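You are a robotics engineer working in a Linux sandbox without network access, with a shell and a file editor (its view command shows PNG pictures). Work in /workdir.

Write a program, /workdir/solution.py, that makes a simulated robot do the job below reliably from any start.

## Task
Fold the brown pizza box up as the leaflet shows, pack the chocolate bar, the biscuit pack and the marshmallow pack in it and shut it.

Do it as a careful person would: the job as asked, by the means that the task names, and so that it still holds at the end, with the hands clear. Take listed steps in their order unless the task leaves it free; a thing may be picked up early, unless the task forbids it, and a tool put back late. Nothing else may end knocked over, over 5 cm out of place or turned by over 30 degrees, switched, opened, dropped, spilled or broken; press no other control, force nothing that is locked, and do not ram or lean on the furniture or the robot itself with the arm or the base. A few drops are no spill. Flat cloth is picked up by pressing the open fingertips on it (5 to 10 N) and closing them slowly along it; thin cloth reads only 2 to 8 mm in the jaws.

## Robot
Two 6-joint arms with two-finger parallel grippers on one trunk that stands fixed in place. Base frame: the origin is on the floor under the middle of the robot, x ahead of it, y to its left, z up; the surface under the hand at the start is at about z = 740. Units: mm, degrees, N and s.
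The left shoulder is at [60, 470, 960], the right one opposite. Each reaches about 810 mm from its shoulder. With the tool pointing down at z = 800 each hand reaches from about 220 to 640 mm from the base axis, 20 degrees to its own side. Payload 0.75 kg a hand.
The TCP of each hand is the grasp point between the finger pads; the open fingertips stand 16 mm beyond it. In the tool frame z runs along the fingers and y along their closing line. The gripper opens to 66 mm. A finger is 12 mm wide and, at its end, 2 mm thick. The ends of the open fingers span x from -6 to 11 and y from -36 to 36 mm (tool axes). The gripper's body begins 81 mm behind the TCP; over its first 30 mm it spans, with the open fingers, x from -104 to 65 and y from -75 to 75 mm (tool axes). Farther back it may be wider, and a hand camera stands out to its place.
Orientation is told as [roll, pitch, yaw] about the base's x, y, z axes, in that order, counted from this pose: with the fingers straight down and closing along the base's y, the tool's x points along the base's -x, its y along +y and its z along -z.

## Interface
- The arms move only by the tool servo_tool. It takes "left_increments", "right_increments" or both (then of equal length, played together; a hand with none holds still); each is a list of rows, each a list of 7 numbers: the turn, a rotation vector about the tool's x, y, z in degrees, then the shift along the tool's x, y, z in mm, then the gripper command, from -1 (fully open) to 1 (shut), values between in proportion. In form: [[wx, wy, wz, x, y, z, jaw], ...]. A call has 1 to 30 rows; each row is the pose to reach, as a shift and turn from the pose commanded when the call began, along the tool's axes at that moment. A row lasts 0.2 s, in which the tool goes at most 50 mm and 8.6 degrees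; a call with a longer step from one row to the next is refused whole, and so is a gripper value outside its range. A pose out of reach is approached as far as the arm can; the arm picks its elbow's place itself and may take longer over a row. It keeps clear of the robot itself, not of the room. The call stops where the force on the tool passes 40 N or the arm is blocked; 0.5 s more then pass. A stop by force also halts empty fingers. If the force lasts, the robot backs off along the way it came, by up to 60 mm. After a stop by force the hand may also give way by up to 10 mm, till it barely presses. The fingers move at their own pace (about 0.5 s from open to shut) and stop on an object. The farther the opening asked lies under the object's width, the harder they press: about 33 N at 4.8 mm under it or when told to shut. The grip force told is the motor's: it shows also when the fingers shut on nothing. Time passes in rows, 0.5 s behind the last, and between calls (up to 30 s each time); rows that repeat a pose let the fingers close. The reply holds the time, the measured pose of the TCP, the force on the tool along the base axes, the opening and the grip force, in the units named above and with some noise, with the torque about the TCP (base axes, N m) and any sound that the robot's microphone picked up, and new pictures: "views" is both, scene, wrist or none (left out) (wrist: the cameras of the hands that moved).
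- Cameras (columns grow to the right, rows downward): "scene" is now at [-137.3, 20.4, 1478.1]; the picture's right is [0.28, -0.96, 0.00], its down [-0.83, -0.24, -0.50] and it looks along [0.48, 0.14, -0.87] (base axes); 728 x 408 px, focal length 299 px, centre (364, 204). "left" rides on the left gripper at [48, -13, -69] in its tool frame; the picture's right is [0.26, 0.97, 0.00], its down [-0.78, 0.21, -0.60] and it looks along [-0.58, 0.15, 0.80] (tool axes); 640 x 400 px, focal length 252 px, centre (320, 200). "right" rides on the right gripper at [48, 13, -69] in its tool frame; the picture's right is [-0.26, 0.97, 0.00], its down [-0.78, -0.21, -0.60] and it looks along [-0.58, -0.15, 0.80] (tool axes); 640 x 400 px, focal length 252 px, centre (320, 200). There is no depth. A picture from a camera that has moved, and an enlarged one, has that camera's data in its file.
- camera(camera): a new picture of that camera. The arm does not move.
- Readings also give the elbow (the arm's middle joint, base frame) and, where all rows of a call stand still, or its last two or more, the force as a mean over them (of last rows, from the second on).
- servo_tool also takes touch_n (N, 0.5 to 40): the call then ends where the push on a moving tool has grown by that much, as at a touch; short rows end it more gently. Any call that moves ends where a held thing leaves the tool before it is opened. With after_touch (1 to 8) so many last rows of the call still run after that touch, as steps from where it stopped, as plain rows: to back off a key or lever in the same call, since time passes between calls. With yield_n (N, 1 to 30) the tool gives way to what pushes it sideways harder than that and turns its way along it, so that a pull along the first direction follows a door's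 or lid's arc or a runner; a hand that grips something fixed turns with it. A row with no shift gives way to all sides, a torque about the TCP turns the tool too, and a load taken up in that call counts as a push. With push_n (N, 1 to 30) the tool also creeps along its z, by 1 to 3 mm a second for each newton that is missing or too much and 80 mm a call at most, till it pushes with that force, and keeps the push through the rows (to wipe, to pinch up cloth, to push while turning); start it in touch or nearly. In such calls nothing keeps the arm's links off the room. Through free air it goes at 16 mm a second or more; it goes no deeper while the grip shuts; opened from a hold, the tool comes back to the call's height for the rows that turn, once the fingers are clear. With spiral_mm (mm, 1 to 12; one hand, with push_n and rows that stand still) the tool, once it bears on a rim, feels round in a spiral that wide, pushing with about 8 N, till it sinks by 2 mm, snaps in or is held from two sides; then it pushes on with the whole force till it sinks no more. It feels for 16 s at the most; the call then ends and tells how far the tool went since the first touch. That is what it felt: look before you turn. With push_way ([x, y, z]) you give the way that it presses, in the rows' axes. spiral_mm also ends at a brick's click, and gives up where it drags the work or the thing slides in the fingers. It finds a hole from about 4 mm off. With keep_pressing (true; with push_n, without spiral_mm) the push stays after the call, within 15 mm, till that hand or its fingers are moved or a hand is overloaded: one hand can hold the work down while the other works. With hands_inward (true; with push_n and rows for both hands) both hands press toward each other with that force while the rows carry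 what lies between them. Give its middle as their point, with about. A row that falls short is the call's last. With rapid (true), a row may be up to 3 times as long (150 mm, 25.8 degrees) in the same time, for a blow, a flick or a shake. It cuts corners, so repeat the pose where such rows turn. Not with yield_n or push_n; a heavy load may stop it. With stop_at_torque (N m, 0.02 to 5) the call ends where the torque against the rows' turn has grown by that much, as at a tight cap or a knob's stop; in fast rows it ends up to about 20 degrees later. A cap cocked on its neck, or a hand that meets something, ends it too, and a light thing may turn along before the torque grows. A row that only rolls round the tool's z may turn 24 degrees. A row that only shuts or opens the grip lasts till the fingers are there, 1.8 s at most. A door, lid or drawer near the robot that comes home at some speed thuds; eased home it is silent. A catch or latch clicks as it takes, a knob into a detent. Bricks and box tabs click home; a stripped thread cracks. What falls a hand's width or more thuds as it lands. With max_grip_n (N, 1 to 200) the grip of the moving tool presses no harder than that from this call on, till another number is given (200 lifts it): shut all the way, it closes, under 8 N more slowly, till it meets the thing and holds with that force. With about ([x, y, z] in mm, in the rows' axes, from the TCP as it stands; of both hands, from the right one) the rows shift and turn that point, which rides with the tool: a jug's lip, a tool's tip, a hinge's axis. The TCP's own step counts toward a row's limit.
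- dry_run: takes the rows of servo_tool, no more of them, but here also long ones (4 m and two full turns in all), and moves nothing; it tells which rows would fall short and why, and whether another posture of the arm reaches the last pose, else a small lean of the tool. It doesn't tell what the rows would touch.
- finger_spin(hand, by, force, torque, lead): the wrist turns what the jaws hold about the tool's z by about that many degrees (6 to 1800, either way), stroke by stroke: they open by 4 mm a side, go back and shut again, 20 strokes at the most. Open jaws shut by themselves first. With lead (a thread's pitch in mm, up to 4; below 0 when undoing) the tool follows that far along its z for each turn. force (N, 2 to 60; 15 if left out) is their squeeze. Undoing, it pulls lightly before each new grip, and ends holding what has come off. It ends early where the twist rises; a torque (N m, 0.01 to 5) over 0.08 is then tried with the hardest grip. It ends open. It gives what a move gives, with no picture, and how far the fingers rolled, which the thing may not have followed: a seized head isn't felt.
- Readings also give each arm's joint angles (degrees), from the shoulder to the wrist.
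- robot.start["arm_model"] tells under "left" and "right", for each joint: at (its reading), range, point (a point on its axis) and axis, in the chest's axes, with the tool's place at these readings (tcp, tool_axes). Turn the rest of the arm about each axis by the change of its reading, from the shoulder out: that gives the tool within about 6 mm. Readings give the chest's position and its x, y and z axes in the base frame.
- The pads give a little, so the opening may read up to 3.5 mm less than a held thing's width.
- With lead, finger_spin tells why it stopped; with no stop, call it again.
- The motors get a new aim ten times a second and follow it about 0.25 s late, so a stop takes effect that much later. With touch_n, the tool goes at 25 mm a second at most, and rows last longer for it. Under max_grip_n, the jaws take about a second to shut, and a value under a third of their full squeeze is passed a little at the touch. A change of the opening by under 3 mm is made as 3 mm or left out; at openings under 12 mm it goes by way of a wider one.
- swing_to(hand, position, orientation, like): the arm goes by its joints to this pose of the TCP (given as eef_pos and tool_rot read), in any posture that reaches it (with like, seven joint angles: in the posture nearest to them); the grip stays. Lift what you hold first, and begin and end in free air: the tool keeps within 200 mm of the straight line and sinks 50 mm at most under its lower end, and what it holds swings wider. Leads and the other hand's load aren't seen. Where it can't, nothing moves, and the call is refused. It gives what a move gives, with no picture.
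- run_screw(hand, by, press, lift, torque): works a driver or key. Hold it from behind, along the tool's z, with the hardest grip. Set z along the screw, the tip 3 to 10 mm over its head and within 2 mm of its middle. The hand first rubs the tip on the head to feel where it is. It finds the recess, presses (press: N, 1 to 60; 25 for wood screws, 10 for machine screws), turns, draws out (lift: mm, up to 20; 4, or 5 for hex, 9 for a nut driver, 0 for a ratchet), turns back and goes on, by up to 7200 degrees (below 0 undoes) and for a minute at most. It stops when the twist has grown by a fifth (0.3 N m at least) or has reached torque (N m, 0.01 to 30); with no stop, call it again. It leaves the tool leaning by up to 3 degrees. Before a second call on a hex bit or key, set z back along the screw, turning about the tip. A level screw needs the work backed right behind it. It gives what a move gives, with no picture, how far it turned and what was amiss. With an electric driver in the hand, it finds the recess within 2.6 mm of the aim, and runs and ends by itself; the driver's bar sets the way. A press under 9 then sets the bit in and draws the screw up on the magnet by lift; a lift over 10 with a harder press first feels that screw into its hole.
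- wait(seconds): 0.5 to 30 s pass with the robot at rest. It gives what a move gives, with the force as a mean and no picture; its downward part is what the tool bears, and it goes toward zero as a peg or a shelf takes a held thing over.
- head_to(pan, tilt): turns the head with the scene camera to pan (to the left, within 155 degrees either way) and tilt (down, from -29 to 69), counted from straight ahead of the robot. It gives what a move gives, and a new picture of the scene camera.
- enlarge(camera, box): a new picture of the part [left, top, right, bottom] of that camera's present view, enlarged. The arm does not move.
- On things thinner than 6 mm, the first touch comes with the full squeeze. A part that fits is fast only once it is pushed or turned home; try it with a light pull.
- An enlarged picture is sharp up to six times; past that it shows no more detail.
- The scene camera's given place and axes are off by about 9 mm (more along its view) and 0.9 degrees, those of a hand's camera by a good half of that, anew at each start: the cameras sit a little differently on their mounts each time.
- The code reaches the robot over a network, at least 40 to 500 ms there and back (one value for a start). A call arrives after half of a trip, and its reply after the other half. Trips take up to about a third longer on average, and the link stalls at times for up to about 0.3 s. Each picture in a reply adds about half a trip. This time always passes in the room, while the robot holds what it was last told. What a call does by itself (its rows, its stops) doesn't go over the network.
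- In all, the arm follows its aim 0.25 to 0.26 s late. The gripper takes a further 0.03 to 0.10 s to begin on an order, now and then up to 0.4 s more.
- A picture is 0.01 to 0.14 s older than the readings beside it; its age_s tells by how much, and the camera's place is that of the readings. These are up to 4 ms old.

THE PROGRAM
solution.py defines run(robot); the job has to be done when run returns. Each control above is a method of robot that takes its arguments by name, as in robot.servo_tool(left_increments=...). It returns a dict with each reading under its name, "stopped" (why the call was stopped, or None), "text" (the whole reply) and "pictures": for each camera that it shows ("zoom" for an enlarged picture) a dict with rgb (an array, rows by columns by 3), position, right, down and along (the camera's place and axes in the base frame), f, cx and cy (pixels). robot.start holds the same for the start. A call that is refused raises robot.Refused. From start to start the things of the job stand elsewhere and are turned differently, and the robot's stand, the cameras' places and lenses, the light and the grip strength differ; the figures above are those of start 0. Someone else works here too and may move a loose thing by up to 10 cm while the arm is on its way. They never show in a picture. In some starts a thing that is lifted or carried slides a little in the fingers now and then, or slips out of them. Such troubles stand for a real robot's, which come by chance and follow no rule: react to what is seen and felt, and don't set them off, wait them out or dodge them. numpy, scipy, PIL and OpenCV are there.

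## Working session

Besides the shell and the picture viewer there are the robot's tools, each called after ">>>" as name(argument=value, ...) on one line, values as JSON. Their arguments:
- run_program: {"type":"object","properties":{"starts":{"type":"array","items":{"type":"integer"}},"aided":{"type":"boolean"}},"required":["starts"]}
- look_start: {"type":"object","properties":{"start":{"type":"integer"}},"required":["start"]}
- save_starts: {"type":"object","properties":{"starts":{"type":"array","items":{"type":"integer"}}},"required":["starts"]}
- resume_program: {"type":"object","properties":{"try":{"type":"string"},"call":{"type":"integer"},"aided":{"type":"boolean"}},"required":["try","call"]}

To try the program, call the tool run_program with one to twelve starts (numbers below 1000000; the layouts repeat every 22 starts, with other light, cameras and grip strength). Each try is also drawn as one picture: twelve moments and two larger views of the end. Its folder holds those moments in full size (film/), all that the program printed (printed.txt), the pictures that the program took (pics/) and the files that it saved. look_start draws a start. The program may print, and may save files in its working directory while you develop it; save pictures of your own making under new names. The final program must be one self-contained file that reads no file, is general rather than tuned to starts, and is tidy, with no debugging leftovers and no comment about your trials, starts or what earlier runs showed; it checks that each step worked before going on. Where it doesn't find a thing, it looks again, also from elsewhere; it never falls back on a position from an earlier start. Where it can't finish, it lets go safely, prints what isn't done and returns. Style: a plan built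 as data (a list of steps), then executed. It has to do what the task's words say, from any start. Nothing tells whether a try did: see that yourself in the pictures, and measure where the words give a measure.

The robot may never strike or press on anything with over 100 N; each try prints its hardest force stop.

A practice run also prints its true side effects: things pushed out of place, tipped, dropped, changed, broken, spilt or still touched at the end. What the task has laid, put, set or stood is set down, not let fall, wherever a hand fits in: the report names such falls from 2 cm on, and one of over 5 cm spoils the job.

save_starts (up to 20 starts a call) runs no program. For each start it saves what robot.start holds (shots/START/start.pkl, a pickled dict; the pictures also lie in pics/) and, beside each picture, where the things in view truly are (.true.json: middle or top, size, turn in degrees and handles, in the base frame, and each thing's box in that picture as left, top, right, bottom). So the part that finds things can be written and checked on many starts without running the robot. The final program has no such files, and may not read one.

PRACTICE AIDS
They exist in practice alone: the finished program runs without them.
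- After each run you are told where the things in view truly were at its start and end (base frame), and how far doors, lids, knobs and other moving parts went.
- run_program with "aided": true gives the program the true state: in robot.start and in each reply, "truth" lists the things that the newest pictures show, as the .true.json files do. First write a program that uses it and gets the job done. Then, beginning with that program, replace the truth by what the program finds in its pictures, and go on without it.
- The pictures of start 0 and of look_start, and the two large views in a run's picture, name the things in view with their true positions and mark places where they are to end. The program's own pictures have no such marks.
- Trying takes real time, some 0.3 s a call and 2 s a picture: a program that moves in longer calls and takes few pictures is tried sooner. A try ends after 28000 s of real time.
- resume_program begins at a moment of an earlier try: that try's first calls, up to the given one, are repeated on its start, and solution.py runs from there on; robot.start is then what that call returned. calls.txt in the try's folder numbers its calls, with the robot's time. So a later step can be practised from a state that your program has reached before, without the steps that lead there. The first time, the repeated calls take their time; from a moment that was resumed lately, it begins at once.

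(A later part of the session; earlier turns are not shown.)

```bash
cd /workdir && sed -n 330,660p src/f_job.py
```

```text
            arms.move({hand: [self.inner(crease, base, pin, roll, OPEN), Goal()]})
        self.press(hand, 21)
        return roll

    def pry(self, hand, crease, base, inset):
        """Bends a flat panel up with one hand: one fingertip pins the card, the other lifts the panel's edge,
        with pauses in which the crease gives. Tells for how much of the stroke, up to 1, the edge was held."""
        arms, pin, width = self.arms, crease.point - inset * crease.out + CARD / 2 * Z, crease.length + inset

        def goal(roll, command=None, push=None):
            return self.inner(crease, base, pin, roll, np.interp(roll, (20, 38), (width - 2, width - 5)), command, push)
        self.go_over(hand, self.inner(crease, base, pin + 25 * Z, 0, OPEN, OPEN), views='wrist')
        self.glance(hand)
        roll = self.seat(hand, crease, base, pin)
        DEV.hand(self, hand, f'seat {roll:.1f} {arms.goal[hand].push[2]:.0f}', crease.name)  # DEV
        arms.move({hand: [goal(roll, width - 18), Goal(), Goal(), Goal()]}, max_grip_n=13.5)
        stages = [roll + np.r_[-.8, -1.5, np.arange(-1.5, 7, .8)], *np.split(np.linspace(roll + 7.5, 21, 15), 3), np.r_[22.5:39:2, 38.5, 38.5]]
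        push, held = arms.goal[hand].push, 0
        for rolls in stages:
            moved = arms.attempt({hand: [goal(roll, push=push * np.interp(roll, (21, 33), (1, .65))) for roll in rolls]})
            DEV.hand(self, hand, 'stage', crease.name)  # DEV
            if DEV.fake: arms.reply[hand + '_grasp_force'] = 9  # DEV
            if not moved or arms.grip(hand) < 2:
                break
            held += 1
            if held == 1:
                push = push - np.clip(19 - arms.force(hand)[2], 0, 6) * Z
        roll, width = rolls[-1], min(OPEN, arms.width(hand) + 4)
        arms.move({hand: [Goal(push=.4 * arms.goal[hand].push), self.relaxed(hand, 4), Goal(), self.inner(crease, base, pin + 25 * Z, roll, width),
                          self.inner(crease, base, pin + 25 * Z, roll - 8, OPEN, OPEN), self.inner(crease, base, pin + 25 * Z, 0, OPEN), Goal()]},
                  spin=5, views='wrist')
        arms.trim(hand)
        DEV.hand(self, hand, 'rolled', crease.name)  # DEV
        if held > 1:
            self.eye.expect(crease.name, min(30, self.eye.angle(crease.name) + (15 if held == len(stages) else 9)), 7)
        return held / len(stages)

    def pinch(self, hand, crease, base, rest):
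        """Closes the jaws on a panel that stands open at an angle, rising with its edge; tells whether they hold it."""
        first, path = crease.length * np.sin(np.radians(rest)) - min(5, rest / 5), []
        for angle in np.linspace(rest, 90, 12):
            overlap = np.interp(angle, (55, 88), (first, GRASP))
            width = overlap / np.tan(np.radians(angle)) + CARD / np.sin(np.radians(angle))
            tip = crease.spot(angle, crease.length, CARD / 2) - overlap * Z
            path.append(self.outer(crease, base, tip, 0, width, width - 3 if width > 9 else 0, REST))
        self.arms.move({hand: [Goal(path[0].p, path[0].R), Goal()] + path + [Goal(), Goal()]}, speed=8, max_grip_n=200)
        DEV.hand(self, hand, 'pinched', crease.name)  # DEV
        return self.holds_card(hand)

    def holds_card(self, hand, most=9):
        return .8 < self.arms.width(hand) < most

    def take(self, hand, crease, base, inset=9.5, strokes=1):
        """Gets the edge of a panel between the fingers, upright; one that lies flat is first bent up by so many strokes."""
        rest, done = min(90, self.eye.angle(crease.name)), 0
        for _ in range(9):
            if rest > 35:
                self.go_over(hand, self.at(crease.spot(rest, crease.length) + 25 * Z, base, width=OPEN), views='wrist')
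            else:
                held = self.pry(hand, crease, base, inset)
                done += 1 if held == 1 or done >= 1 else .34 * (held > .3)
                stands_clear = held == 0 and self.eye.angle(crease.name) > 12
                if done < strokes and not stands_clear:
                    continue
                rest = PRIED
            self.glance(hand)
            DEV.state(self, 'pried')  # DEV
            if self.pinch(hand, crease, base, rest):
                return self.eye.expect(crease.name, 50, 10)
            self.arms.move({hand: [self.relaxed(hand, 20), Goal(), self.lifted(hand, 100)]})
            rest, done, strokes = PRIED, 0, 1
            self.eye.expect(crease.name, rest, 10)
        raise Failed(f'the {crease.name} could not be lifted')

    def bend(self, hand, crease, base, start, end, **options):
        """Turns a pinched panel about its crease; far over, the tool stops rolling and the panel tilts in the jaws."""
        path = []
        for angle in np.linspace(start, end, int(abs(end - start) / 5) + 2):
            roll = min(angle - 90, crease.most_roll)
            tilt = np.radians(angle - 90 - roll)
            width = GRASP * np.sin(tilt) + CARD * np.cos(tilt)
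            push = np.interp(angle, (90, 130, 160), (5, 9, 24) if end > start else (3, 4, 8))
            path.append(self.outer(crease, base, crease.spot(angle, crease.length - GRASP, CARD / 2), roll, width, push=-push * Z))
        self.arms.move({hand: path + [Goal(), Goal()]}, **options)
        DEV.look(self, hand)  # DEV
        DEV.hand(self, hand, f'bent {end}', crease.name)  # DEV
        if not self.holds_card(hand, 16):
            raise Failed(f'the {crease.name} has slipped from the fingers')

    def press_fold(self, hand, crease, base, fold):
        """Presses a panel that lies far over until the height of the outer fingertip shows that angle, and holds it."""
        arms, finger = self.arms, np.sign(base[:, 1] @ crease.out)
        for _ in range(6):
            (p, R), B = arms.pose(hand), self.eye.box()[1]
            tip = p + R @ [low_corner(B.T @ R), finger * arms.width(hand) / 2, TIP_Z]
            excess = tip[2] - TABLE - crease.spot(fold, crease.length - GRASP, CARD / 2)[2]
            DEV.look(self, hand)  # DEV
            DEV.hand(self, hand, f'excess {excess:.1f}', crease.name)  # DEV
            if excess < .7 or arms.force(hand)[2] > 30:
                break
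            arms.move({hand: [Goal(push=arms.goal[hand].push - min(5, 1.5 * excess + 1) * Z), Goal(), Goal()]})
        arms.move({hand: [Goal(push=.88 * arms.goal[hand].push)] + [Goal()] * 26})

    def choose_base(self, hand, crease, poses):
        """The lean of the tool along a crease that is best for some poses: (point, roll about the crease)."""
        along = np.cross(Z, crease.out)
        tools = [self.tool(lean, along, s * crease.out) for lean in range(-45, 46, 5) for s in (1, -1)]
        return min(tools, key=lambda R: .3 * (1 + R[2, 2]) + self.cost(
            hand, [self.at(point, crease.turned(roll) @ R) for point, roll in poses]))

    def stand(self, crease, anchor, fold, rest, ears=()):
        """Lifts a flat panel while the left hand holds the blank at a spot, and folds it so far that it stays upright."""
        hand = 'right'
        self.hold('left', np.array([*anchor, CARD]), Y)
        base = self.choose_base(hand, crease, [(crease.spot(roll, 25), roll) for roll in (0, 20, 29, 38)]
                                + [(crease.spot(fold, 35), crease.most_roll), (crease.spot(0, 25) + 130 * Z, 0)])
        DEV.log('base', base[:, 2], base[:, 0])  # DEV
        self.take(hand, crease, base, strokes=2 if ears else 1)
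        self.clear('left')
        self.bend(hand, crease, base, 90, 130)
        self.eye.expect(crease.name, 75, 12)
        for name in ears:                               # the flat walls bend them outward
            self.eye.expect(name, -43, 6)
        self.bend(hand, crease, base, 130, fold, max_grip_n=9)
        self.press_fold(hand, crease, base, fold)
        DEV.look(self, hand)  # DEV
        DEV.hand(self, hand, 'held', crease.name)  # DEV
        self.bend(hand, crease, base, fold, 125)
        self.bend(hand, crease, base, 125, rest, max_grip_n=200)
        self.arms.move({hand: [Goal(push=REST), Goal(width=30), Goal(width=OPEN), Goal(), self.lifted(hand, 110)]})
        self.eye.expect(crease.name, min(rest, 97), 3)
        self.clear(hand)
        self.recheck()
        if not -7 < self.gauge(crease.name) - min(rest, 97) < 12:
            raise Failed(f'the {crease.name} does not stay upright')

    def stand_side(self, side):
        sign = SIDES[side]
        self.stand(Crease(side + ' side', (91.5 * sign, 46 - 11 * sign), sign * X, 51.5), (0, -125), 162, 92,
                   (side + ' front ear', side + ' back ear'))

    def steady(self, hand, crease, toward, angle, depth=24., force=10.):
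        """Pinches an upright panel and holds it at an angle, pressing it on the table; gives the goal for any angle."""
        point = crease.spot(angle, crease.length - depth)
        tools = [crease.turned(angle - 90) @ self.tool(lean, toward, s * crease.out) for lean in (22, 30, 38, 45) for s in (1, -1)]
        R = min(tools, key=lambda R: self.cost(hand, [self.at(point, R)]) + (GRIPPER[hand] @ R.T @ toward).max() / 100 + 1 + R[2, 2])
        self.go_over(hand, self.at(point + (depth + 20) * Z, R, width=OPEN), height=120, views='wrist')
        self.glance(hand)
        self.arms.move({hand: [self.at(point, R, width=30), Goal(), Goal(width=16), Goal(width=0), Goal(), Goal(), Goal(push=-force * Z), Goal()]},
                       speed=12, max_grip_n=200)
        DEV.hand(self, hand, 'steady', crease.name)  # DEV
        if not self.holds_card(hand):
            raise Failed(f'the {crease.name} is not between the fingers')
        self.eye.expect(crease.name, angle, 2)
        return lambda other: self.at(crease.spot(other, crease.length - depth), crease.turned(other - angle) @ R)

    def let_go(self, hand, height=110):
        self.arms.move({hand: [self.relaxed(hand, 0), Goal(width=26), Goal(), Goal(self.arms.pose(hand)[0] + 45 * Z), self.lifted(hand, height)]})

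    def fold_ear(self, side, end):
        """One hand holds a side wall leaning out a little, so that its ear swings clear of the floor. A finger of
        the other sweeps the ear round, and the jaws squeeze it toward the wall."""
        hand, sign = 'right' if end > 0 else 'left', SIDES[side]
        name, wall = f'{side} {"back" if end > 0 else "front"} ear', Crease(side + ' side', (91.5 * sign, -40 * end), sign * X, 51.5)
        self.gauge(name, -75, 115)
        held = self.steady(OTHER[hand], wall, end * Y, 86)

        def sweeping(style, angle, lift=0.):
            R, E = turn(Z * np.interp(angle, (-20, 70), (style[1], 0))) @ style[0], turn(Z * sign * end * angle)
            outer, normal = np.sign(sign * R[0, 1]), sign * E @ X
            point = [93.5 * sign, 93.2 * end, 32 + lift] + 40 * end * E @ Y + (CARD / 2 + standoff(R, -outer, normal, 19)) * normal
            width = np.clip(95.5 - sign * point[0] + np.interp(angle, (124, 142), (12, 0)), 14, OPEN)
            return self.at(point, R, -outer * width / 2, width)
        first, last = self.eye.angle(name) - 18, 154
        styles = [(self.tool(lean, -end * Y, s * X), -veer * end) for lean in range(15, 41, 5) for s in (1, -1) for veer in (0, 20, 35)]
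        style = min(styles, key=lambda style: 1 + style[0][2, 2] + abs(style[1]) / 200
                    + self.cost(hand, [sweeping(style, angle) for angle in (first, 0, 40, 100, last)]))
        DEV.log('style', style[0][:, 2] * 10, style[1], [round(self.cost(hand, [sweeping(style, angle)]), 1) for angle in (first, 0, 40, 100, last)])  # DEV
        above = sweeping(style, 0, 45)
        self.go_over(hand, Goal(above.p, above.R, OPEN), height=110, views='wrist')
        self.glance(hand)
        first = self.eye.angle(name) - 18
        self.arms.move({hand: [sweeping(style, first, 40), sweeping(style, first), Goal()]})
        self.arms.move({hand: [sweeping(style, angle) for angle in np.linspace(first, 124, 20)] + [Goal()]}, speed=9)
        DEV.look(self, hand)  # DEV
        DEV.hand(self, hand, 'half', name, side + ' side')  # DEV
        self.arms.move({hand: [sweeping(style, angle) for angle in np.linspace(130, last, 5)] + [Goal()] * 10}, speed=6)
        DEV.look(self, hand)  # DEV
        DEV.hand(self, hand, 'full', name, side + ' side')  # DEV
        self.arms.move({hand: [sweeping(style, angle) for angle in np.linspace(146, 66, 9)] + [sweeping(style, 66, 70)]}, speed=10)
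        self.arms.move({OTHER[hand]: [held(91.5), Goal()]})
        self.let_go(OTHER[hand])
        DEV.look(self, hand)  # DEV
        DEV.hand(self, hand, 'left', name, side + ' side')  # DEV
        self.eye.expect(name, 87, 6)
        self.eye.expect(wall.name, 91, 2)
        self.clear(*HANDS)
        self.recheck()
        self.gauge(wall.name)
        if not 62 < self.gauge(name, -75, 115) < 100:
            raise Failed(f'the {name} does not stay folded')

    def raise_front(self):
        """Lifts the front wall upright by the edge of the inner wall that hangs on it."""
        hand, crease = 'left', Crease('inner', (0, -154.2), -Y, 48.1)
        self.hold('right', np.array([0, 125, CARD]), -Y)
        base = self.choose_base(hand, crease, [(crease.spot(0, 25), 0), (crease.spot(38, 25), 38), (np.array([0, -80, 90]), 15)])
        self.take(hand, crease, base, inset=11)
        radius = crease.length - GRASP

        def carried(front, over):
            point = on_panel('inner', (0, -154.2 - radius, CARD / 2), {'front': front, 'inner': over})
            return self.at(point, crease.turned(min(15, front + over - 90)) @ base, push=-2 * Z)
        self.arms.move({hand: [carried(*pose) for pose in np.linspace((0, 90), (55, 50), 8)]
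                        + [carried(*pose) for pose in np.linspace((55, 50), (92, 25), 8)] + [Goal()] * 14}, views='wrist')
        DEV.hand(self, hand, 'up', 'front', 'rim', 'inner', 'right front ear', 'right side')  # DEV
        self.arms.move({hand: [carried(*pose) for pose in np.linspace((92, 25), (58, 32), 6)]
                        + [Goal(push=REST), Goal(width=30), Goal(width=48), Goal(), self.lifted(hand, 150)]}, views='wrist')
        DEV.hand(self, hand, 'left', 'front', 'rim', 'inner', 'right front ear', 'right side')  # DEV
        for name, angle in (('front', 50), ('rim', 0), ('inner', 32)):
            self.eye.expect(name, angle, 8)

    def roll_inner(self):
        """One fingertip takes the inner wall over and down while the other backs the front wall."""
        hand, crease, base = 'left', Crease('inner', (0, -96.6), -Y, 51.3), self.tool(13, -X, -Y)

        def pushing(front, over, outside=0., squeeze=0.):
            rim = np.interp(over, (60, 130, 180), (0, 10, 60))
            point = on_panel('inner', (-55, -193, -outside), {'front': front, 'rim': rim, 'inner': over - rim})
            lean = min(35, .8 * (180 - over))
            width = 52 if over < 90 else min(52, (point[1] + 98.1 + np.interp(over, (90, 130), (4, 0))) / np.cos(np.radians(lean)))
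            return self.inner(crease, base, point, -lean, width, max(0, width - squeeze), -np.interp(over, (60, 120, 150, 175), (0, 8, 6, 3)) * Z)
        if self.arms.clicks >= 2:
            return self.check_front()
        if not self.arms.goal['right'].push.any():
            self.hold('right', np.array([0, 125, CARD]), -Y)
        front, over = self.eye.angle('front'), self.eye.angle('rim') + self.eye.angle('inner')
        self.go_over(hand, pushing(front, over, 22), height=150)
        names = 'front', 'rim', 'inner', 'right front ear', 'right side', 'left front ear', 'left side'  # DEV
        upright = 90, max(45, over)
        path = np.r_[np.linspace((front, over), upright, 8), np.linspace(upright, (90, 130), 12)]
        self.arms.move({hand: [pushing(*pose) for pose in path] + [Goal()]}, speed=8)
        DEV.hand(self, hand, 'over', *names)  # DEV
        self.arms.move({hand: [pushing(90, over, 0, np.interp(over, (130, 165, 180), (0, 4, 10))) for over in np.linspace(130, 180, 14)] + [Goal(), Goal(), Goal()]}, speed=6, views='wrist')
        DEV.hand(self, hand, 'shut', *names)  # DEV
        self.lock_tabs()

    def lock_tabs(self):
        """Presses on the rim and eases the squeeze on the walls, till the tabs are heard to click."""
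        arms, top, R = self.arms, np.array([65, -91.5, 56.]), self.tool(38, -X, X)
        self.go_over('right', self.at(top + 20 * Z, R, width=0), height=110)
        self.bear_down('right', self.at(top, R), 20)
        for force in (25, 29, 32, 34):
            self.press('right', force)
            arms.move({'left': [Goal(width=0)] + [Goal()] * 4 + [Goal(width=12.5)] + [Goal()] * 5})
            DEV.hand(self, 'right', 'top', 'front', 'rim', 'inner')  # DEV
            if arms.clicks >= 2:
                break
        arms.attempt({'right': [self.relaxed('right', 0), self.at(top - 20 * R[:, 2], R), self.at(top - 35 * R[:, 2] + [0, 90, 25], R)]})
        arms.move({'left': [self.relaxed('left', 0), Goal(width=OPEN), Goal(), Goal(), self.lifted('left', 110)]})
        self.clear(*HANDS)
        self.check_front()

    def check_front(self):
        for name in ('front', 'rim', 'inner', 'right side', 'left side', 'right front ear', 'left front ear'):
            self.eye.expect(name, 90, 1)
        self.recheck('front')
        if self.eye.angle('front') < 80:
            self.eye.expect('rim', 20, 10)
            self.eye.expect('inner', 70, 10)
            self.arms.clicks = 0
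            raise Failed('the tabs have not locked')
        self.eye.expect('front', 90, 1)

    def raise_back(self):
        """Lifts the lid by its flap and draws it taut, which stands the back wall up; then lays it out again."""
        arms, hand, crease = self.arms, 'right', Crease('flap', (0, 331), Y, 41.7)
        self.hold('left', np.array([0, 25, CARD]), Y, 24)
        base = self.choose_base(hand, crease, [(crease.spot(0, 25), 0), (crease.spot(38, 25), 38), (crease.spot(55, 30), -35),
                                               (np.array([0, 40, 260]), 0)])
        self.take(hand, crease, base)

        def carried(back, lid, flap, pull):
            point = on_panel('flap', (0, 331 + crease.length - GRASP, CARD / 2), dict(back=back, lid=lid, flap=flap))
            return self.at(point, crease.turned(back + lid + flap - 90) @ base, push=pull * crease.turned(back + lid) @ Y)

        def arc(*poses):
            return [carried(*pose) for a, b in zip(poses, poses[1:]) for pose in np.linspace(a, b, 7)[1:]]
        upright, flat = (91, 14, -10, 11), (0, 0, 55, 9)
        arms.move({hand: arc((0, 0, 60, 0), (40, 6, 40, 5), upright) + [Goal()] * 3}, speed=22)
        DEV.look(self, hand); DEV.hand(self, hand, 'up', 'back', 'lid', 'flap')  # DEV
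        arms.move({hand: arc(upright, (45, 0, 35, 2), flat)}, speed=22)
        arms.move({hand: [Goal(push=arms.goal[hand].push - 5 * Z)] + [Goal()] * 29})
        DEV.look(self, hand); DEV.hand(self, hand, 'down', 'back', 'lid', 'flap'); DEV.hand(self, 'left')  # DEV
        self.crease_flap(hand, crease, base)

    def crease_flap(self, hand, crease, base):
        """Folds the pinched flap a little past upright; it keeps the spring that will hold the lid shut."""
        self.bend(hand, crease, base, 60, 102)
        self.bend(hand, crease, base, 102, 72)
        self.arms.move({hand: [self.relaxed(hand, 0), Goal(width=40), Goal(), Goal(), self.lifted(hand, 110)]})
        self.clear(*HANDS)
        self.eye.expect('back', 4, 5)
        self.eye.expect('lid', -3, 5)
        self.eye.expect('flap', 56, 8)
        self.eye.limp = {'back', 'lid'}
        self.recheck('flap')

    def stand_wing(self, side):
        self.stand(Crease(side + ' wing', (87.3 * SIDES[side], 272), SIDES[side] * X, 43.2, 35), (0, 25), 164, 102)

    def lift_lid(self):
        """Takes the lid up by a wing till the back wall stands, and lets it sink to where it stays."""
        arms, hand, wing = self.arms, 'right', 99.
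        self.gauge('left wing')
        self.hold('left', np.array([-25, 0, CARD]), Y, 20)

        def carried(base, back, lid, off=0.):
            point = on_panel('right wing', (115 + off, 245, CARD / 2), {'back': back, 'lid': lid, 'right wing': wing})
            return self.at(point, turn(X * (back + lid)) @ turn(Y * (90 - wing)) @ base)
        arc = np.linspace((0, 0), (87, 4), 14)
        base = min((self.tool(lean, -Y, s * X) for lean in (42, 46, 50) for s in (1, -1)),
                   key=lambda base: self.cost(hand, [carried(base, *pose) for pose in arc[[0, 6, 13]]]))
        DEV.log('base', base[:, 2], base[:, 0], [round(self.cost(hand, [carried(base, *pose)]), 1) for pose in arc[[0, 6, 13]]])  # DEV
        DEV.log([np.int32(joints_of(hand, g.p, g.R)).tolist() for g in [carried(base, *pose) for pose in arc[::3]]])  # DEV
        above = carried(base, 0, 0, 45)
        self.go_over(hand, Goal(above.p, above.R, OPEN), height=120, views='wrist')
        self.glance(hand)
        rest = self.eye.angle('back'), self.eye.angle('lid')
        arms.move({hand: [carried(base, *rest, 45), Goal(width=36), carried(base, *rest), Goal(width=16), Goal(width=0)] + [Goal()] * 4},
                  speed=12, max_grip_n=14)
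```

```bash
cd /workdir && sed -n 660,940p src/f_job.py
```

```text
                  speed=12, max_grip_n=14)
        DEV.hand(self, hand, 'wing', 'right wing', 'back', 'lid')  # DEV
        if not self.holds_card(hand):
            raise Failed('the wing is not between the fingers')
        arms.move({hand: [carried(base, *pose) for pose in arc[1:]] + [Goal()] * 14}, speed=22)
        DEV.look(self, hand); DEV.hand(self, hand, 'up', 'right wing', 'back', 'lid')  # DEV
        arms.move({hand: [carried(base, *pose) for pose in arc[:4:-1]] + [Goal(), Goal(width=30), Goal(), Goal(), carried(base, *arc[5], 50)]}, speed=22)
        DEV.hand(self, hand, 'left', 'right wing', 'back', 'lid')  # DEV
        self.clear(*HANDS, height=230)
        self.eye.expect('back', 30, 12)
        self.eye.expect('lid', 0, 6)
        self.recheck('back', 'lid')
        if self.eye.angle('back') + self.eye.angle('lid') < 16:
            raise Failed('the lid has not stayed up')

    # ----- the packs

    def find_pack(self, name):
        """Where a pack lies on the table: x, y, yaw."""
        for pan, tilt in HEAD:
            self.turn_head(pan, tilt)
            if DEV.fake: return DEV.pack(name)  # DEV
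            pose, fit = self.eye.fit_pack(self.overview, name)
            DEV.log('pack', name, pose, round(fit, 2), DEV.pack(name))  # DEV
            if fit > .45:
                return pose
        raise Failed(f'the {name} is not to be seen')

    def close_look(self, name, pose):
        """The pose of a pack in the picture that the last move brought from the left hand."""
        if DEV.fake: return pose  # DEV
        near, fit = self.eye.fit_pack(View('left', self.arms.reply['pictures']['left'], self.arms.reply), name, pose)
        DEV.log('near', near, round(fit, 2), DEV.pack(name)); DEV.keep(self, 'left', self.arms.reply['pictures']['left'], {})  # DEV
        if fit < .6 or np.linalg.norm(near - pose) > 22:
            raise Failed(f'the {name} is no longer where it was')
        return near

    def on_pack(self, pose, grasp, height, width=None):
        """The goal that has the fingertips at a height on both sides of a pack's middle."""
        lean, flip, side = grasp
        way = turn(Z * (pose[2] + flip)) @ X
        R = self.tool(lean, way, side * np.cross(Z, way))
        return Goal(np.r_[pose[:2], TABLE + height] - R @ [low_corner(R), 0, TIP_Z], R, width, REST)

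    def slot(self, x, grasp):
        """The pose of a pack that lies in the box at this X."""
        origin, B = self.eye.box()
        return np.r_[(origin + B @ [x, 2, 0])[:2], self.eye.x[Eye.BOX][2] + 90 - grasp[1]]

    def in_box(self, x, grasp, height):
        return self.on_pack(self.slot(x, grasp), grasp, height + CARD)

    def carry(self, start, end, grasp, height=105):
        """Goals that take a pack level from above one pose to above another, turning the way that is easier."""
        ends = [np.r_[end[:2], start[2] + (end[2] - start[2]) % 360 - back] for back in (0, 360)]
        return min(([self.on_pack(pose, grasp, height) for pose in np.linspace(start, end, 10)] for end in ends),
                   key=lambda goals: max(strain('left', goal.p, goal.R) for goal in goals))

    def draw_near(self, name, pose):
        """Draws a pack that lies too far out toward the left shoulder, with the fingertips resting on its top."""
        arms, hand, tall = self.arms, 'left', PACKS[name][0][2]
        out = unit(np.r_[pose[:2] - SHOULDER[hand][:2], 0])
        way = turn(Z * pose[2]) @ X
        way *= np.sign(way @ np.cross(Z, out))

        def above(R, pose, height, shift=0.):
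            return Goal(np.r_[pose[:2], TABLE + tall + height] - shift * out - R @ [low_corner(R), 0, TIP_Z], R, 40, REST)
        R = min((self.tool(lean, out, s * np.cross(Z, out)) for lean in (25, 32, 39, 46) for s in (1, -1)),
                key=lambda R: max(.6, strain(hand, above(R, pose, 0).p, R)) + 1 + R[2, 2])
        self.go_over(hand, above(R, pose, 25), height=100, views='wrist')
        pose = self.close_look(name, pose)
        pull = np.clip(np.linalg.norm(pose[:2] - SHOULDER[hand][:2]) - 560, 30, 110)
        arms.move({hand: [above(R, pose, 8), above(R, pose, -5), Goal(), Goal()]}, speed=6)
        DEV.hand(self, hand, 'on top'); DEV.log(arms.pose(hand)[0] - arms.goal[hand].p)  # DEV
        arms.move({hand: [above(R, pose, -5, pull), Goal()]}, speed=10)
        DEV.look(self, hand); DEV.hand(self, hand, 'drawn'); DEV.log(arms.pose(hand)[0] - arms.goal[hand].p, DEV.pack(name))  # DEV
        if DEV.fake: DEV.things[name]['centre'] = np.array(DEV.things[name]['centre']) - pull * out  # DEV
        self.clear(hand, height=90)

    def choose_grasp(self, name, pose, down):
        """The best way to hold a pack for its whole journey (lean, flip, side), and what that costs."""
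        low = PACKS[name][0][2] - BITE

        def cost(grasp):
            goals = [self.on_pack(pose, grasp, low), *self.carry(pose, self.slot(down, grasp), grasp), self.in_box(down, grasp, low)]
            return max(self.cost('left', goals), 2 + (TABLE - body('left', goals[0])[:, 2].min()) / 30)
        return min((cost(grasp) + grasp[0] / 150, grasp) for grasp in product(range(0, 46, 5), (0, 180), (1, -1)))

    def packed(self, name):
        """Whether the last picture from the head shows this pack in the tray."""
        if DEV.fake: return name in DEV.done  # DEV
        pose, fit = self.eye.fit_pack(self.view, name, inside=True)
        DEV.log('inside', name, (self.eye.box()[1].T @ (np.r_[pose[:2], TABLE] - self.eye.box()[0]))[:2], round(fit, 2))  # DEV
        return fit > .35

    def pick_up(self, name, down):
        """Closes the left hand lightly on a pack; gives the pack's pose and the grasp."""
        arms, hand, (_, wide, tall) = self.arms, 'left', PACKS[name][0]
        for _ in range(3):
            pose = self.find_pack(name)
            cost, grasp = self.choose_grasp(name, pose, down)
            DEV.log('grasp', grasp, round(cost, 2))  # DEV
            if cost < 1.3 or np.linalg.norm(pose[:2] - SHOULDER[hand][:2]) < 570:
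                break
            self.draw_near(name, pose)
        self.go_over(hand, self.on_pack(pose, grasp, 70, OPEN), height=130, views='wrist')
        pose = self.close_look(name, pose)
        arms.move({hand: [self.on_pack(pose, grasp, tall + 14), Goal()]}, speed=14, views='wrist')
        arms.trim(hand)
        pose = self.close_look(name, pose)
        arms.move({hand: [self.on_pack(pose, grasp, tall + 14), self.on_pack(pose, grasp, tall - BITE), Goal()]}, speed=10)
        arms.trim(hand)
        arms.move({hand: [Goal(), Goal(width=0)] + [Goal()] * 8}, max_grip_n=5)
        DEV.hand(self, hand, 'gripped')  # DEV
        if DEV.fake: arms.reply['left_grip_width'] = wide  # DEV
        if abs(arms.width(hand) - wide) > 6:
            raise Failed(f'the {name} is not between the fingers')
        return pose, grasp

    def pack(self, name, down, final):
        """Takes a pack from the table, lowers it into the box at one X and slides it along to another."""
        arms, hand, (_, wide, tall) = self.arms, 'left', PACKS[name][0]
        if self.packed(name):
            return
        (pose, grasp), low = self.pick_up(name, down), tall - BITE
        try:
            arms.move({hand: self.carry(pose, self.slot(down, grasp), grasp) + [Goal()]}, carrying=True, speed=22, views='wrist')
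            arms.trim(hand)
            DEV.hand(self, hand, 'above')  # DEV
            self.glance(hand)
            path = (down, 90), (down, 55), (down, 18), (max(final, down - 4), 4), (max(final, down - 4), 4), (final, 3), (final, -1.5)
            arms.move({hand: [self.in_box(x, grasp, low + height) for x, height in path] + [Goal(), Goal()]}, carrying=True, speed=10)
        except Failed:
            if abs(arms.width(hand) - wide) < 6:        # it is still held: back on the table with it
                arms.attempt({hand: [self.lifted(hand, 120), self.on_pack(pose, grasp, 105), self.on_pack(pose, grasp, low - 1.5), Goal()]}, speed=12)
            raise
        DEV.look(self, hand); DEV.hand(self, hand, 'down')  # DEV
        arms.move({hand: [Goal(width=arms.width(hand) + 7), Goal(), Goal(), Goal(), self.lifted(hand, 90)]}, speed=14)
        self.clear(hand, height=130)
        self.recheck()
        DEV.packed(name)  # DEV
        if not self.packed(name):
            raise Failed(f'the {name} is not to be seen in the box')

    # ----- the lid

    def swing_lid(self):
        """The right fingertips take the lid over from behind and hold it half shut; the left ones back the box.
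        A lid that is creased already is first pushed next to its crease, so that its wings pass over the ears."""
        arms, hand, R = self.arms, 'right', self.tool(45, Y, -Y)
        self.go_over('left', self.at(np.array([0, -120, 30]), R, width=0), height=110, check=True)
        arms.move({'left': [self.at(np.array([0, -100, 28]), R), Goal()]}, speed=6)

        def pushing(style, back, lid, radius, off=0.):
            (steep, side), L = style, turn(X * (back + lid))
            R = self.tool(np.interp(back + lid, (70, 150), (steep, 35)), -Y, side * X)
            corner = 8.5 * np.clip(8 * R[:, 0] @ L[:, 2], -1, 1)
            point = on_panel('lid', (0, 147.5 + radius + corner * np.sign(R[2, 0]), -off), dict(back=back, lid=lid))
            return self.at(point - R[:, 0] * (2.5 + corner - low_corner(R)), R, width=OPEN)
        back, lid = self.eye.angle('back'), self.eye.angle('lid')
        radius, low = 25 if lid > 25 else 130, back + lid < 80
        start, upright, end = (back, lid, radius), (88, max(8, lid), radius), (90, 62, 130)
        beyond = back, lid, 215 if low else radius, 16
        style = min(product((50, 56, 62), (1, -1)), key=lambda style: self.cost(
            hand, [pushing(style, *pose) for pose in (beyond, (*start, 16), upright, end)]) - style[0] / 200)
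        DEV.log('style', style, np.array(start))  # DEV
        self.go_over(hand, pushing(style, *beyond), height=200 if back + lid < 50 else 270)
        path = (*start, 16), *np.linspace(start, upright, 10), *np.linspace(upright, end, 12)
        arms.move({hand: [pushing(style, *pose) for pose in path] + [Goal(), Goal()]}, speed=14)
        DEV.hand(self, hand, 'over', 'back', 'lid', 'flap', 'right wing', 'left wing')  # DEV
        self.eye.expect('back', 88, 3)
        self.eye.expect('lid', 64, 4)
        self.eye.expect('flap', self.eye.angle('flap'), 2)
        arms.move({'left': [self.at(np.array([0, -140, 55]), R), self.at(np.array([0, -150, 150]), R)]})
        self.recheck()
        DEV.state(self, 'swung')  # DEV
        if abs(self.slope() - 62) > 10:
            raise Failed('the lid has not come over')

    def slope(self):
        """How far the lid has come over from upright; 90 when it is shut."""
        return self.eye.angle('back') + self.eye.angle('lid') - 90

    def tip(self, hand, x, finger=0.):
        """Where a place on the fingertips' edge truly is, in the box frame."""
        (p, R), (origin, B) = self.arms.pose(hand), self.eye.box()
        return B.T @ (p + R @ [x, finger, TIP_Z] - origin)

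    def back_up(self):
        """Stands the right fingertips against the top of the back wall."""
        R = min((self.tool(38, -Y, side * X) for side in (1, -1)), key=lambda R: self.cost('right', [self.at(np.array([0, 125, 35]), R)]))
        self.go_over('right', self.at(np.array([0, 135, 36]), R, width=OPEN), height=150)
        self.eye.expect('back', 86, 3)
        self.recheck()
        wall = on_panel('back', (0, 141, 0), {'back': self.eye.angle('back')})
        self.arms.move({'right': [self.at(wall - 17 * R[:, 0] * np.sign(R[2, 0]), R), Goal()]}, speed=6)

    def on_flap(self, slope, flap, radius, off=0.):
        back = min(90, self.eye.angle('back'))
        return on_panel('flap', (0, 331 + radius, -off), dict(back=back, lid=slope + 90 - back, flap=flap))

    def guiding(self, pose, rest, shift=REST, down=0.):
        """The goal that has the front left fingertip on the flap, pushing against its spring."""
        push = turn(X * (90 + pose[0] + pose[1])) @ Z * max(0, pose[1] - rest) * .16 - down * Z
        return self.at(self.on_flap(*pose) + shift, self.tool(45, Y, -Y), STRADDLE / 2, STRADDLE, push)

    def catch_flap(self):
        """A left fingertip takes the lid over by its flap, and the right ones go to the back wall; gives the pose reached."""
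        rest = self.eye.angle('flap')
        first, last = (self.slope(), rest, 27), (self.slope() + 4, rest + 10, 27)
        self.go_over('left', self.guiding((*first, 20), rest), height=160)
        self.arms.move({'left': [self.guiding(first, rest), self.guiding(last, rest), Goal()]}, speed=6)
        DEV.look(self, 'left'); DEV.hand(self, 'left', 'taken', 'back', 'lid', 'flap')  # DEV
        self.back_up()
        return last

    def tuck_flap(self, pose):
        """The fingertip folds the flap in, slowly lest it slide off, and leads it down behind the front wall."""
        arms, hand, rest, shift = self.arms, 'left', pose[1] - 10, REST
        self.eye.expect('back', min(86.5, self.eye.angle('back')), 2)
        for goal, rows in TUCK:
            goal = max(goal[0], min(self.slope(), 80) - 1), *goal[1:]
            goals = [self.guiding(step, rest, shift, 2 * (goal[0] > 75)) for step in np.linspace(pose, goal, rows + 1)[1:]]
            arms.move({hand: goals + [Goal(), Goal()], 'right': [Goal(push=-goal.push * [1, 1, 0]) for goal in goals]}, speed=6)
            DEV.look(self, hand); DEV.hand(self, hand, f'guided {shift}', 'back', 'lid', 'flap', 'right wing', 'left wing')  # DEV
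            pose, shift = goal, np.clip(shift + .7 * (self.on_flap(*goal) - self.tip(hand, 2.5, STRADDLE / 2)), -9, 9)
            if goal[0] < 76:
                self.eye.expect('lid', goal[0] + 91 - self.eye.angle('back'), 4)
                self.eye.expect('flap', goal[1] - 6, 8)
                self.recheck()
                DEV.state(self)  # DEV
                if self.slope() > goal[0] + 7.5:
                    raise Failed('the flap has slid from under the fingertip')
        top = self.tip(hand, 2.5, -STRADDLE / 2)
        path = [self.at(top, self.tool(lean, Y, -Y), -w / 2, w, -2 * Z) for lean, w in ((38, 36), (31, 36), (25, 39), (22, 45), (22, 52), (22, 58))]
        arms.move({hand: path + [Goal()], 'right': [Goal(push=REST)]}, spin=4)
        DEV.look(self, hand); DEV.hand(self, hand, 'rolled', 'back', 'lid', 'flap', 'right wing', 'left wing')  # DEV
        self.press_lid(self.tool(22, Y, -Y), min(top[1], -62), 58)
        arms.move({'right': [Goal(arms.goal['right'].p + self.eye.box()[1] @ Y * 20)]})

    def press_lid(self, R, y, width):
        """The rear left fingertip presses the lid down level with the rim, and waits for the creases to settle."""
        arms, hand = self.arms, 'left'
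        goals = [self.at(np.array([0, y, z]), R, -width / 2, width, -push * Z) for z, push in ((66, 1), (54, 3))]
        for _ in range(4):
            arms.move({hand: goals + [Goal()] * 3}, speed=5)
            DEV.look(self, hand); DEV.hand(self, hand, 'pressed', 'back', 'lid', 'flap', 'right wing', 'left wing')  # DEV
            excess = self.tip(hand, 2.5, -width / 2)[2] - 53.5
            if excess < 1.2 or arms.force(hand)[2] > 12:
                break
            goals = [Goal(push=arms.goal[hand].push - min(3, 1 + excess / 2) * Z)]
        arms.move({hand: [Goal()] * 25})
        arms.move({hand: [self.relaxed(hand, 0), self.lifted(hand, 130)]}, speed=8)

    def inspect_lid(self):
        self.clear(*HANDS)
        for name in ('back', 'lid', 'flap'):
            self.eye.expect(name, 90, 3)
        self.recheck('back', 'lid')
        DEV.state(self)  # DEV

    def shut(self):
        """Swings the lid over, tucks its flap in and presses it home."""
        if self.slope() < 76:
            self.eye.expect('flap', min(56, self.eye.angle('flap')), 8)
            self.recheck('flap')
            self.swing_lid()
            self.tuck_flap(self.catch_flap())
            self.inspect_lid()
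        if 76 <= self.slope() < 87:
            R = self.tool(22, Y, -Y)
            self.go_over('left', self.at(np.array([0, -66, 105]), R, width=0), check=True)
            self.press_lid(R, -66, 0)
            self.inspect_lid()
        if self.slope() < 85:
            raise Failed('the lid does not stay shut')
```

```bash
cd /workdir && cat S; for s in 57 45; do echo == $s; grep -nE "near|pack|inside|hand off|poor|grasp|calibrated" runs/080_start$s/log.txt | cut -c1-200 | tail -32; done; ls runs/080_start56
```

```text
#!/bin/bash
# short log: S RUNDIRPREFIX [regex] [cols]
for d in /workdir/runs/$1*; do echo "# ${d##*/}"; cat $d/log.txt | grep -E "${2:-TROUBLE|STOP|GAVE|END|gauge|sought|poor|heard}" | sed 's/  */ /g; s/\[ /[/g' | cut -c1-${3:-170}; done
== 57
226:440 inside chocolate bar [-48.4 128.1] 0.0
227:441 pack chocolate bar [382.9 234.6   4.2] 0.73 [ 381.  236. -177.]
228:441 grasp (35, 180, -1) 1.01
229:442 near [380.1 231.5   3.1] 0.85 [ 381.  236. -177.]
230:443 near [380.1 231.5   3.1] 0.85 [ 381.  236. -177.]
234:452 packed [-42.    2.7  10. ] 91.0 0
235:452 inside chocolate bar [-42.    1.8] 0.8
237:452 == 15 pack the biscuit pack t 1023.2
238:452 inside biscuit pack [-41.3   1.7] -0.04
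239:453 pack biscuit pack [486.1 257.9  89.6] 0.98 [485. 260. -92.]
240:453 grasp (30, 180, -1) 0.7
241:454 near [484.4 255.4  87.8] 1.0 [485. 260. -92.]
242:455 near [484.9 255.9  87.8] 1.0 [485. 260. -92.]
245:459 poor hand fit 0.58
247:464 packed [-5.  3. 13.] 91.0 0
248:464 inside biscuit pack [-2.5  2. ] 0.85
250:464 == 16 pack the marshmallow pack t 1057.1
251:464 inside marshmallow pack [-46.5   2.2] 0.04
252:465 pack marshmallow pack [606.2 253.6 144. ] 0.9 [606. 256. -36.]
253:465 grasp (20, 180, 1) 0.77
254:466 near [606.2 253.6 144. ] 0.0 [606. 256. -36.]
255:466 TROUBLE perform pack pick_up close_look <run_path>.Failed: the marshmallow pack is no longer where it was
259:469 inside marshmallow pack [-46.    2.6] 0.04
260:470 pack marshmallow pack [606.2 253.6 144. ] 0.91 [606. 256. -36.]
261:470 grasp (20, 180, 1) 0.77
262:471 near [606.2 253.6 144. ] 0.0 [606. 256. -36.]
263:471 TROUBLE perform pack pick_up close_look <run_path>.Failed: the marshmallow pack is no longer where it was
267:474 inside marshmallow pack [-46.6   2.7] 0.05
268:475 pack marshmallow pack [608.4 255.6 146.1] 0.88 [606. 256. -36.]
269:475 grasp (20, 180, 1) 0.77
270:476 near [608.4 255.6 146.1] 0.0 [606. 256. -36.]
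271:476 TROUBLE perform pack pick_up close_look <run_path>.Failed: the marshmallow pack is no longer where it was
== 45
300:458 inside chocolate bar [-43.5   3.8] 0.84
302:458 == 15 pack the biscuit pack t 1153.9
303:458 inside biscuit pack [-43.8   3.3] -0.05
305:459 pack biscuit pack [518.  223.6   3.1] 0.99 [520. 216.   3.]
306:459 grasp (20, 0, 1) 0.89
308:460 near [498.2 226.3   4.2] 0.98 [499. 224.   3.]
310:461 near [462.4 245.6   6.6] 0.65 [448. 241.   3.]
311:461 TROUBLE perform pack pick_up close_look <run_path>.Failed: the biscuit pack is no longer where it was
317:464 inside biscuit pack [-43.6   2.8] -0.03
319:465 pack biscuit pack [446.  247.6   3.2] 0.96 [448. 241.   3.]
320:465 grasp (25, 180, -1) 0.73
322:466 near [442.7 246.    3.5] 0.99 [448. 241.   3.]
324:467 near [442.7 246.    3.5] 0.97 [448. 241.   3.]
330:471 poor hand fit 0.48
335:476 packed [-6.1  4.9 13. ] -90.0 0
336:476 inside biscuit pack [-4.   3.5] 0.8
338:476 == 16 pack the marshmallow pack t 1206.7
339:476 inside marshmallow pack [-50.5   4.2] 0.03
341:477 pack marshmallow pack [590.9 334.7  46.5] 0.85 [592. 326.  46.]
342:477 grasp (20, 0, 1) 0.76
344:478 near [590.9 334.7  46.5] 0.0 [592. 326.  46.]
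345:478 TROUBLE perform pack pick_up close_look <run_path>.Failed: the marshmallow pack is no longer where it was
351:481 inside marshmallow pack [-49.9   4. ] 0.03
353:482 pack marshmallow pack [592.  332.   44.5] 0.85 [592. 326.  46.]
354:482 grasp (20, 0, 1) 0.76
356:483 near [592.  332.   44.5] 0.0 [592. 326.  46.]
357:483 TROUBLE perform pack pick_up close_look <run_path>.Failed: the marshmallow pack is no longer where it was
363:486 inside marshmallow pack [-50.4   3.9] 0.02
365:487 pack marshmallow pack [590.  333.3  46.2] 0.85 [592. 326.  46.]
366:487 grasp (20, 0, 1) 0.76
368:488 near [590.  333.3  46.2] 0.0 [592. 326.  46.]
369:488 TROUBLE perform pack pick_up close_look <run_path>.Failed: the marshmallow pack is no longer where it was
calls.txt
film
film.png
fit003_scene.jpg
fit005_scene.jpg
fit007_scene.jpg
fit009_scene.jpg
fit011_scene.jpg
fit013_scene.jpg
fit015_scene.jpg
fit017_scene.jpg
fit019_scene.jpg
fit021_scene.jpg
fit023_scene.jpg
log.txt
pics
printed.txt
s007.pkl
s015.pkl
s023.pkl
solution.py
v003_scene.pkl
v005_scene.pkl
v007_scene.pkl
v009_scene.pkl
v011_scene.pkl
v013_scene.pkl
v015_scene.pkl
v017_scene.pkl
v019_scene.pkl
v021_scene.pkl
v023_scene.pkl
```

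```bash
cd /workdir && cat dev/off.py; cat dev/sub.py; cat build.py; ls dev | head -150 | tr '\n' ' '
```

```text
"""offline vision: from off import *"""
import glob,pickle,json,sys,os,numpy as np,cv2
G={}
def reload():
    t=''.join(open(f).read() for f in sorted(glob.glob('/workdir/src/[a-f]_*.py')))+open('/workdir/dev/hooks.py').read().replace("open('log.txt', 'w')","open('/dev/null', 'w')")
    exec(compile(t,'src','exec'),G); globals().update({k:v for k,v in G.items() if not k.startswith('__')})
reload()
def load(path):
    d=pickle.load(open(path,'rb')); d['picture']['rgb']=cv2.imdecode(d['picture']['rgb'],-1)
    e=Eye(); vars(e).update(d['eye']); return d,e,View(d['camera'],d['picture'],d['reply'])
def views(run): return sorted(glob.glob(f'/workdir/runs/{run}*/v[0-9]*.pkl'))
def overlay(e):
    view,x,goal,miss=e.last; im=np.uint8(255*(view.rgb/255.)**.7).copy(); pose,fr=e.scene(view,x); im[view.hidden[::2,::2]>0,2]|=64
    for i,P in OUTLINES:
        Q=np.c_[P,np.full(len(P),1.5)]@fr[0][i].T+fr[1][i]
        if ((Q-pose[0])@pose[1][:,2]>10).all(): cv2.polylines(im,[np.int32(view.project(pose,Q)*4)],True,(255,0,255),1,cv2.LINE_AA,2)
    for u,m in zip(goal,miss): cv2.circle(im,tuple(np.int32(u+.5).tolist()),1,(255,255,0) if abs(m)<1.5 else (255,0,0),-1)
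    return im
def sheet(ims,cols,scale=1,path='/workdir/tmp/a.png'):
    h,w=max(i.shape[0] for i in ims),max(i.shape[1] for i in ims); S=np.zeros((h*-(-len(ims)//cols),w*cols,3),np.uint8)
    for k,i in enumerate(ims): S[k//cols*h:k//cols*h+i.shape[0],k%cols*w:k%cols*w+i.shape[1]]=i
    cv2.imwrite(path,cv2.resize(S,None,fx=scale,fy=scale,interpolation=cv2.INTER_AREA)[:,:,::-1])
def sub(f,a,b,n=1):
    f=f if '/' in f else __import__('glob').glob(f'/workdir/src/{f}_*.py')[0]
    t=open(f).read(); assert t.count(a)>=1,(f,a); open(f,'w').write(t.replace(a,b) if n==0 else t.replace(a,b,n))
def cut(f,a,b,new):
    """replace from the start of a up to (not including) b"""
    f=f if '/' in f else __import__('glob').glob(f'/workdir/src/{f}_*.py')[0]
    t=open(f).read(); i=t.index(a); j=t.index(b,i+1) if b else len(t); open(f,'w').write(t[:i]+new+t[j:])
"""python3 build.py EXPERIMENT.py [RUNDIR K]   |   python3 build.py final"""
import sys,glob,base64,pickle,re,py_compile
parts=[open(f).read() for f in sorted(glob.glob('/workdir/src/[a-f]_*.py'))]
if sys.argv[1]=='final':
    t=''.join(parts)+open('/workdir/src/g_plan.py').read()
    t=''.join(l for l in t.splitlines(True) if not l.rstrip().endswith('# DEV'))
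else:
    res=None
    if len(sys.argv)>2:
        d=glob.glob(f'/workdir/runs/{sys.argv[2]}*')[0]; k=-1 if sys.argv[3][0]=='s' else int(sys.argv[3]); raw=open(f'{d}/ck{k:02d}.pkl' if k>=0 else f'{d}/{sys.argv[3]}.pkl','rb').read()
        D=pickle.loads(raw); D['n']=int(sys.argv[4]) if len(sys.argv)>4 else D['n']; res=(k,base64.b64encode(pickle.dumps(D)).decode()); print('resume',d.split('/')[-1],'call',D['n'])
    t=''.join(parts)+open('/workdir/src/g_plan.py').read()+'\n'+open('/workdir/dev/hooks.py').read()+f'RESUME = {res!r}\n'+open(sys.argv[1]).read()+'\n'+open('/workdir/dev/run.py').read()
open('/workdir/solution.py','w').write(t); py_compile.compile('/workdir/solution.py',doraise=True)
all.py body.py cal1.py cal2.py cal3.py e1.py e10.py e11.py e12.py e13.py e14.py e15.py e2.py e3.py e4.py e5.py e6.py e7.py e8.py e9.py fake.py fake2.py hooks.py ident.py kin.py lib0.py lib1.py m.py model.py mont.py off.py packs.py pry.py run.py sub.py t.py t1.py tuck.py vis0.py x1.py x2.py x3.py x4.py x5.py x6.py x7.py x75.py x77.py x78.py x8.py x9.py 
```

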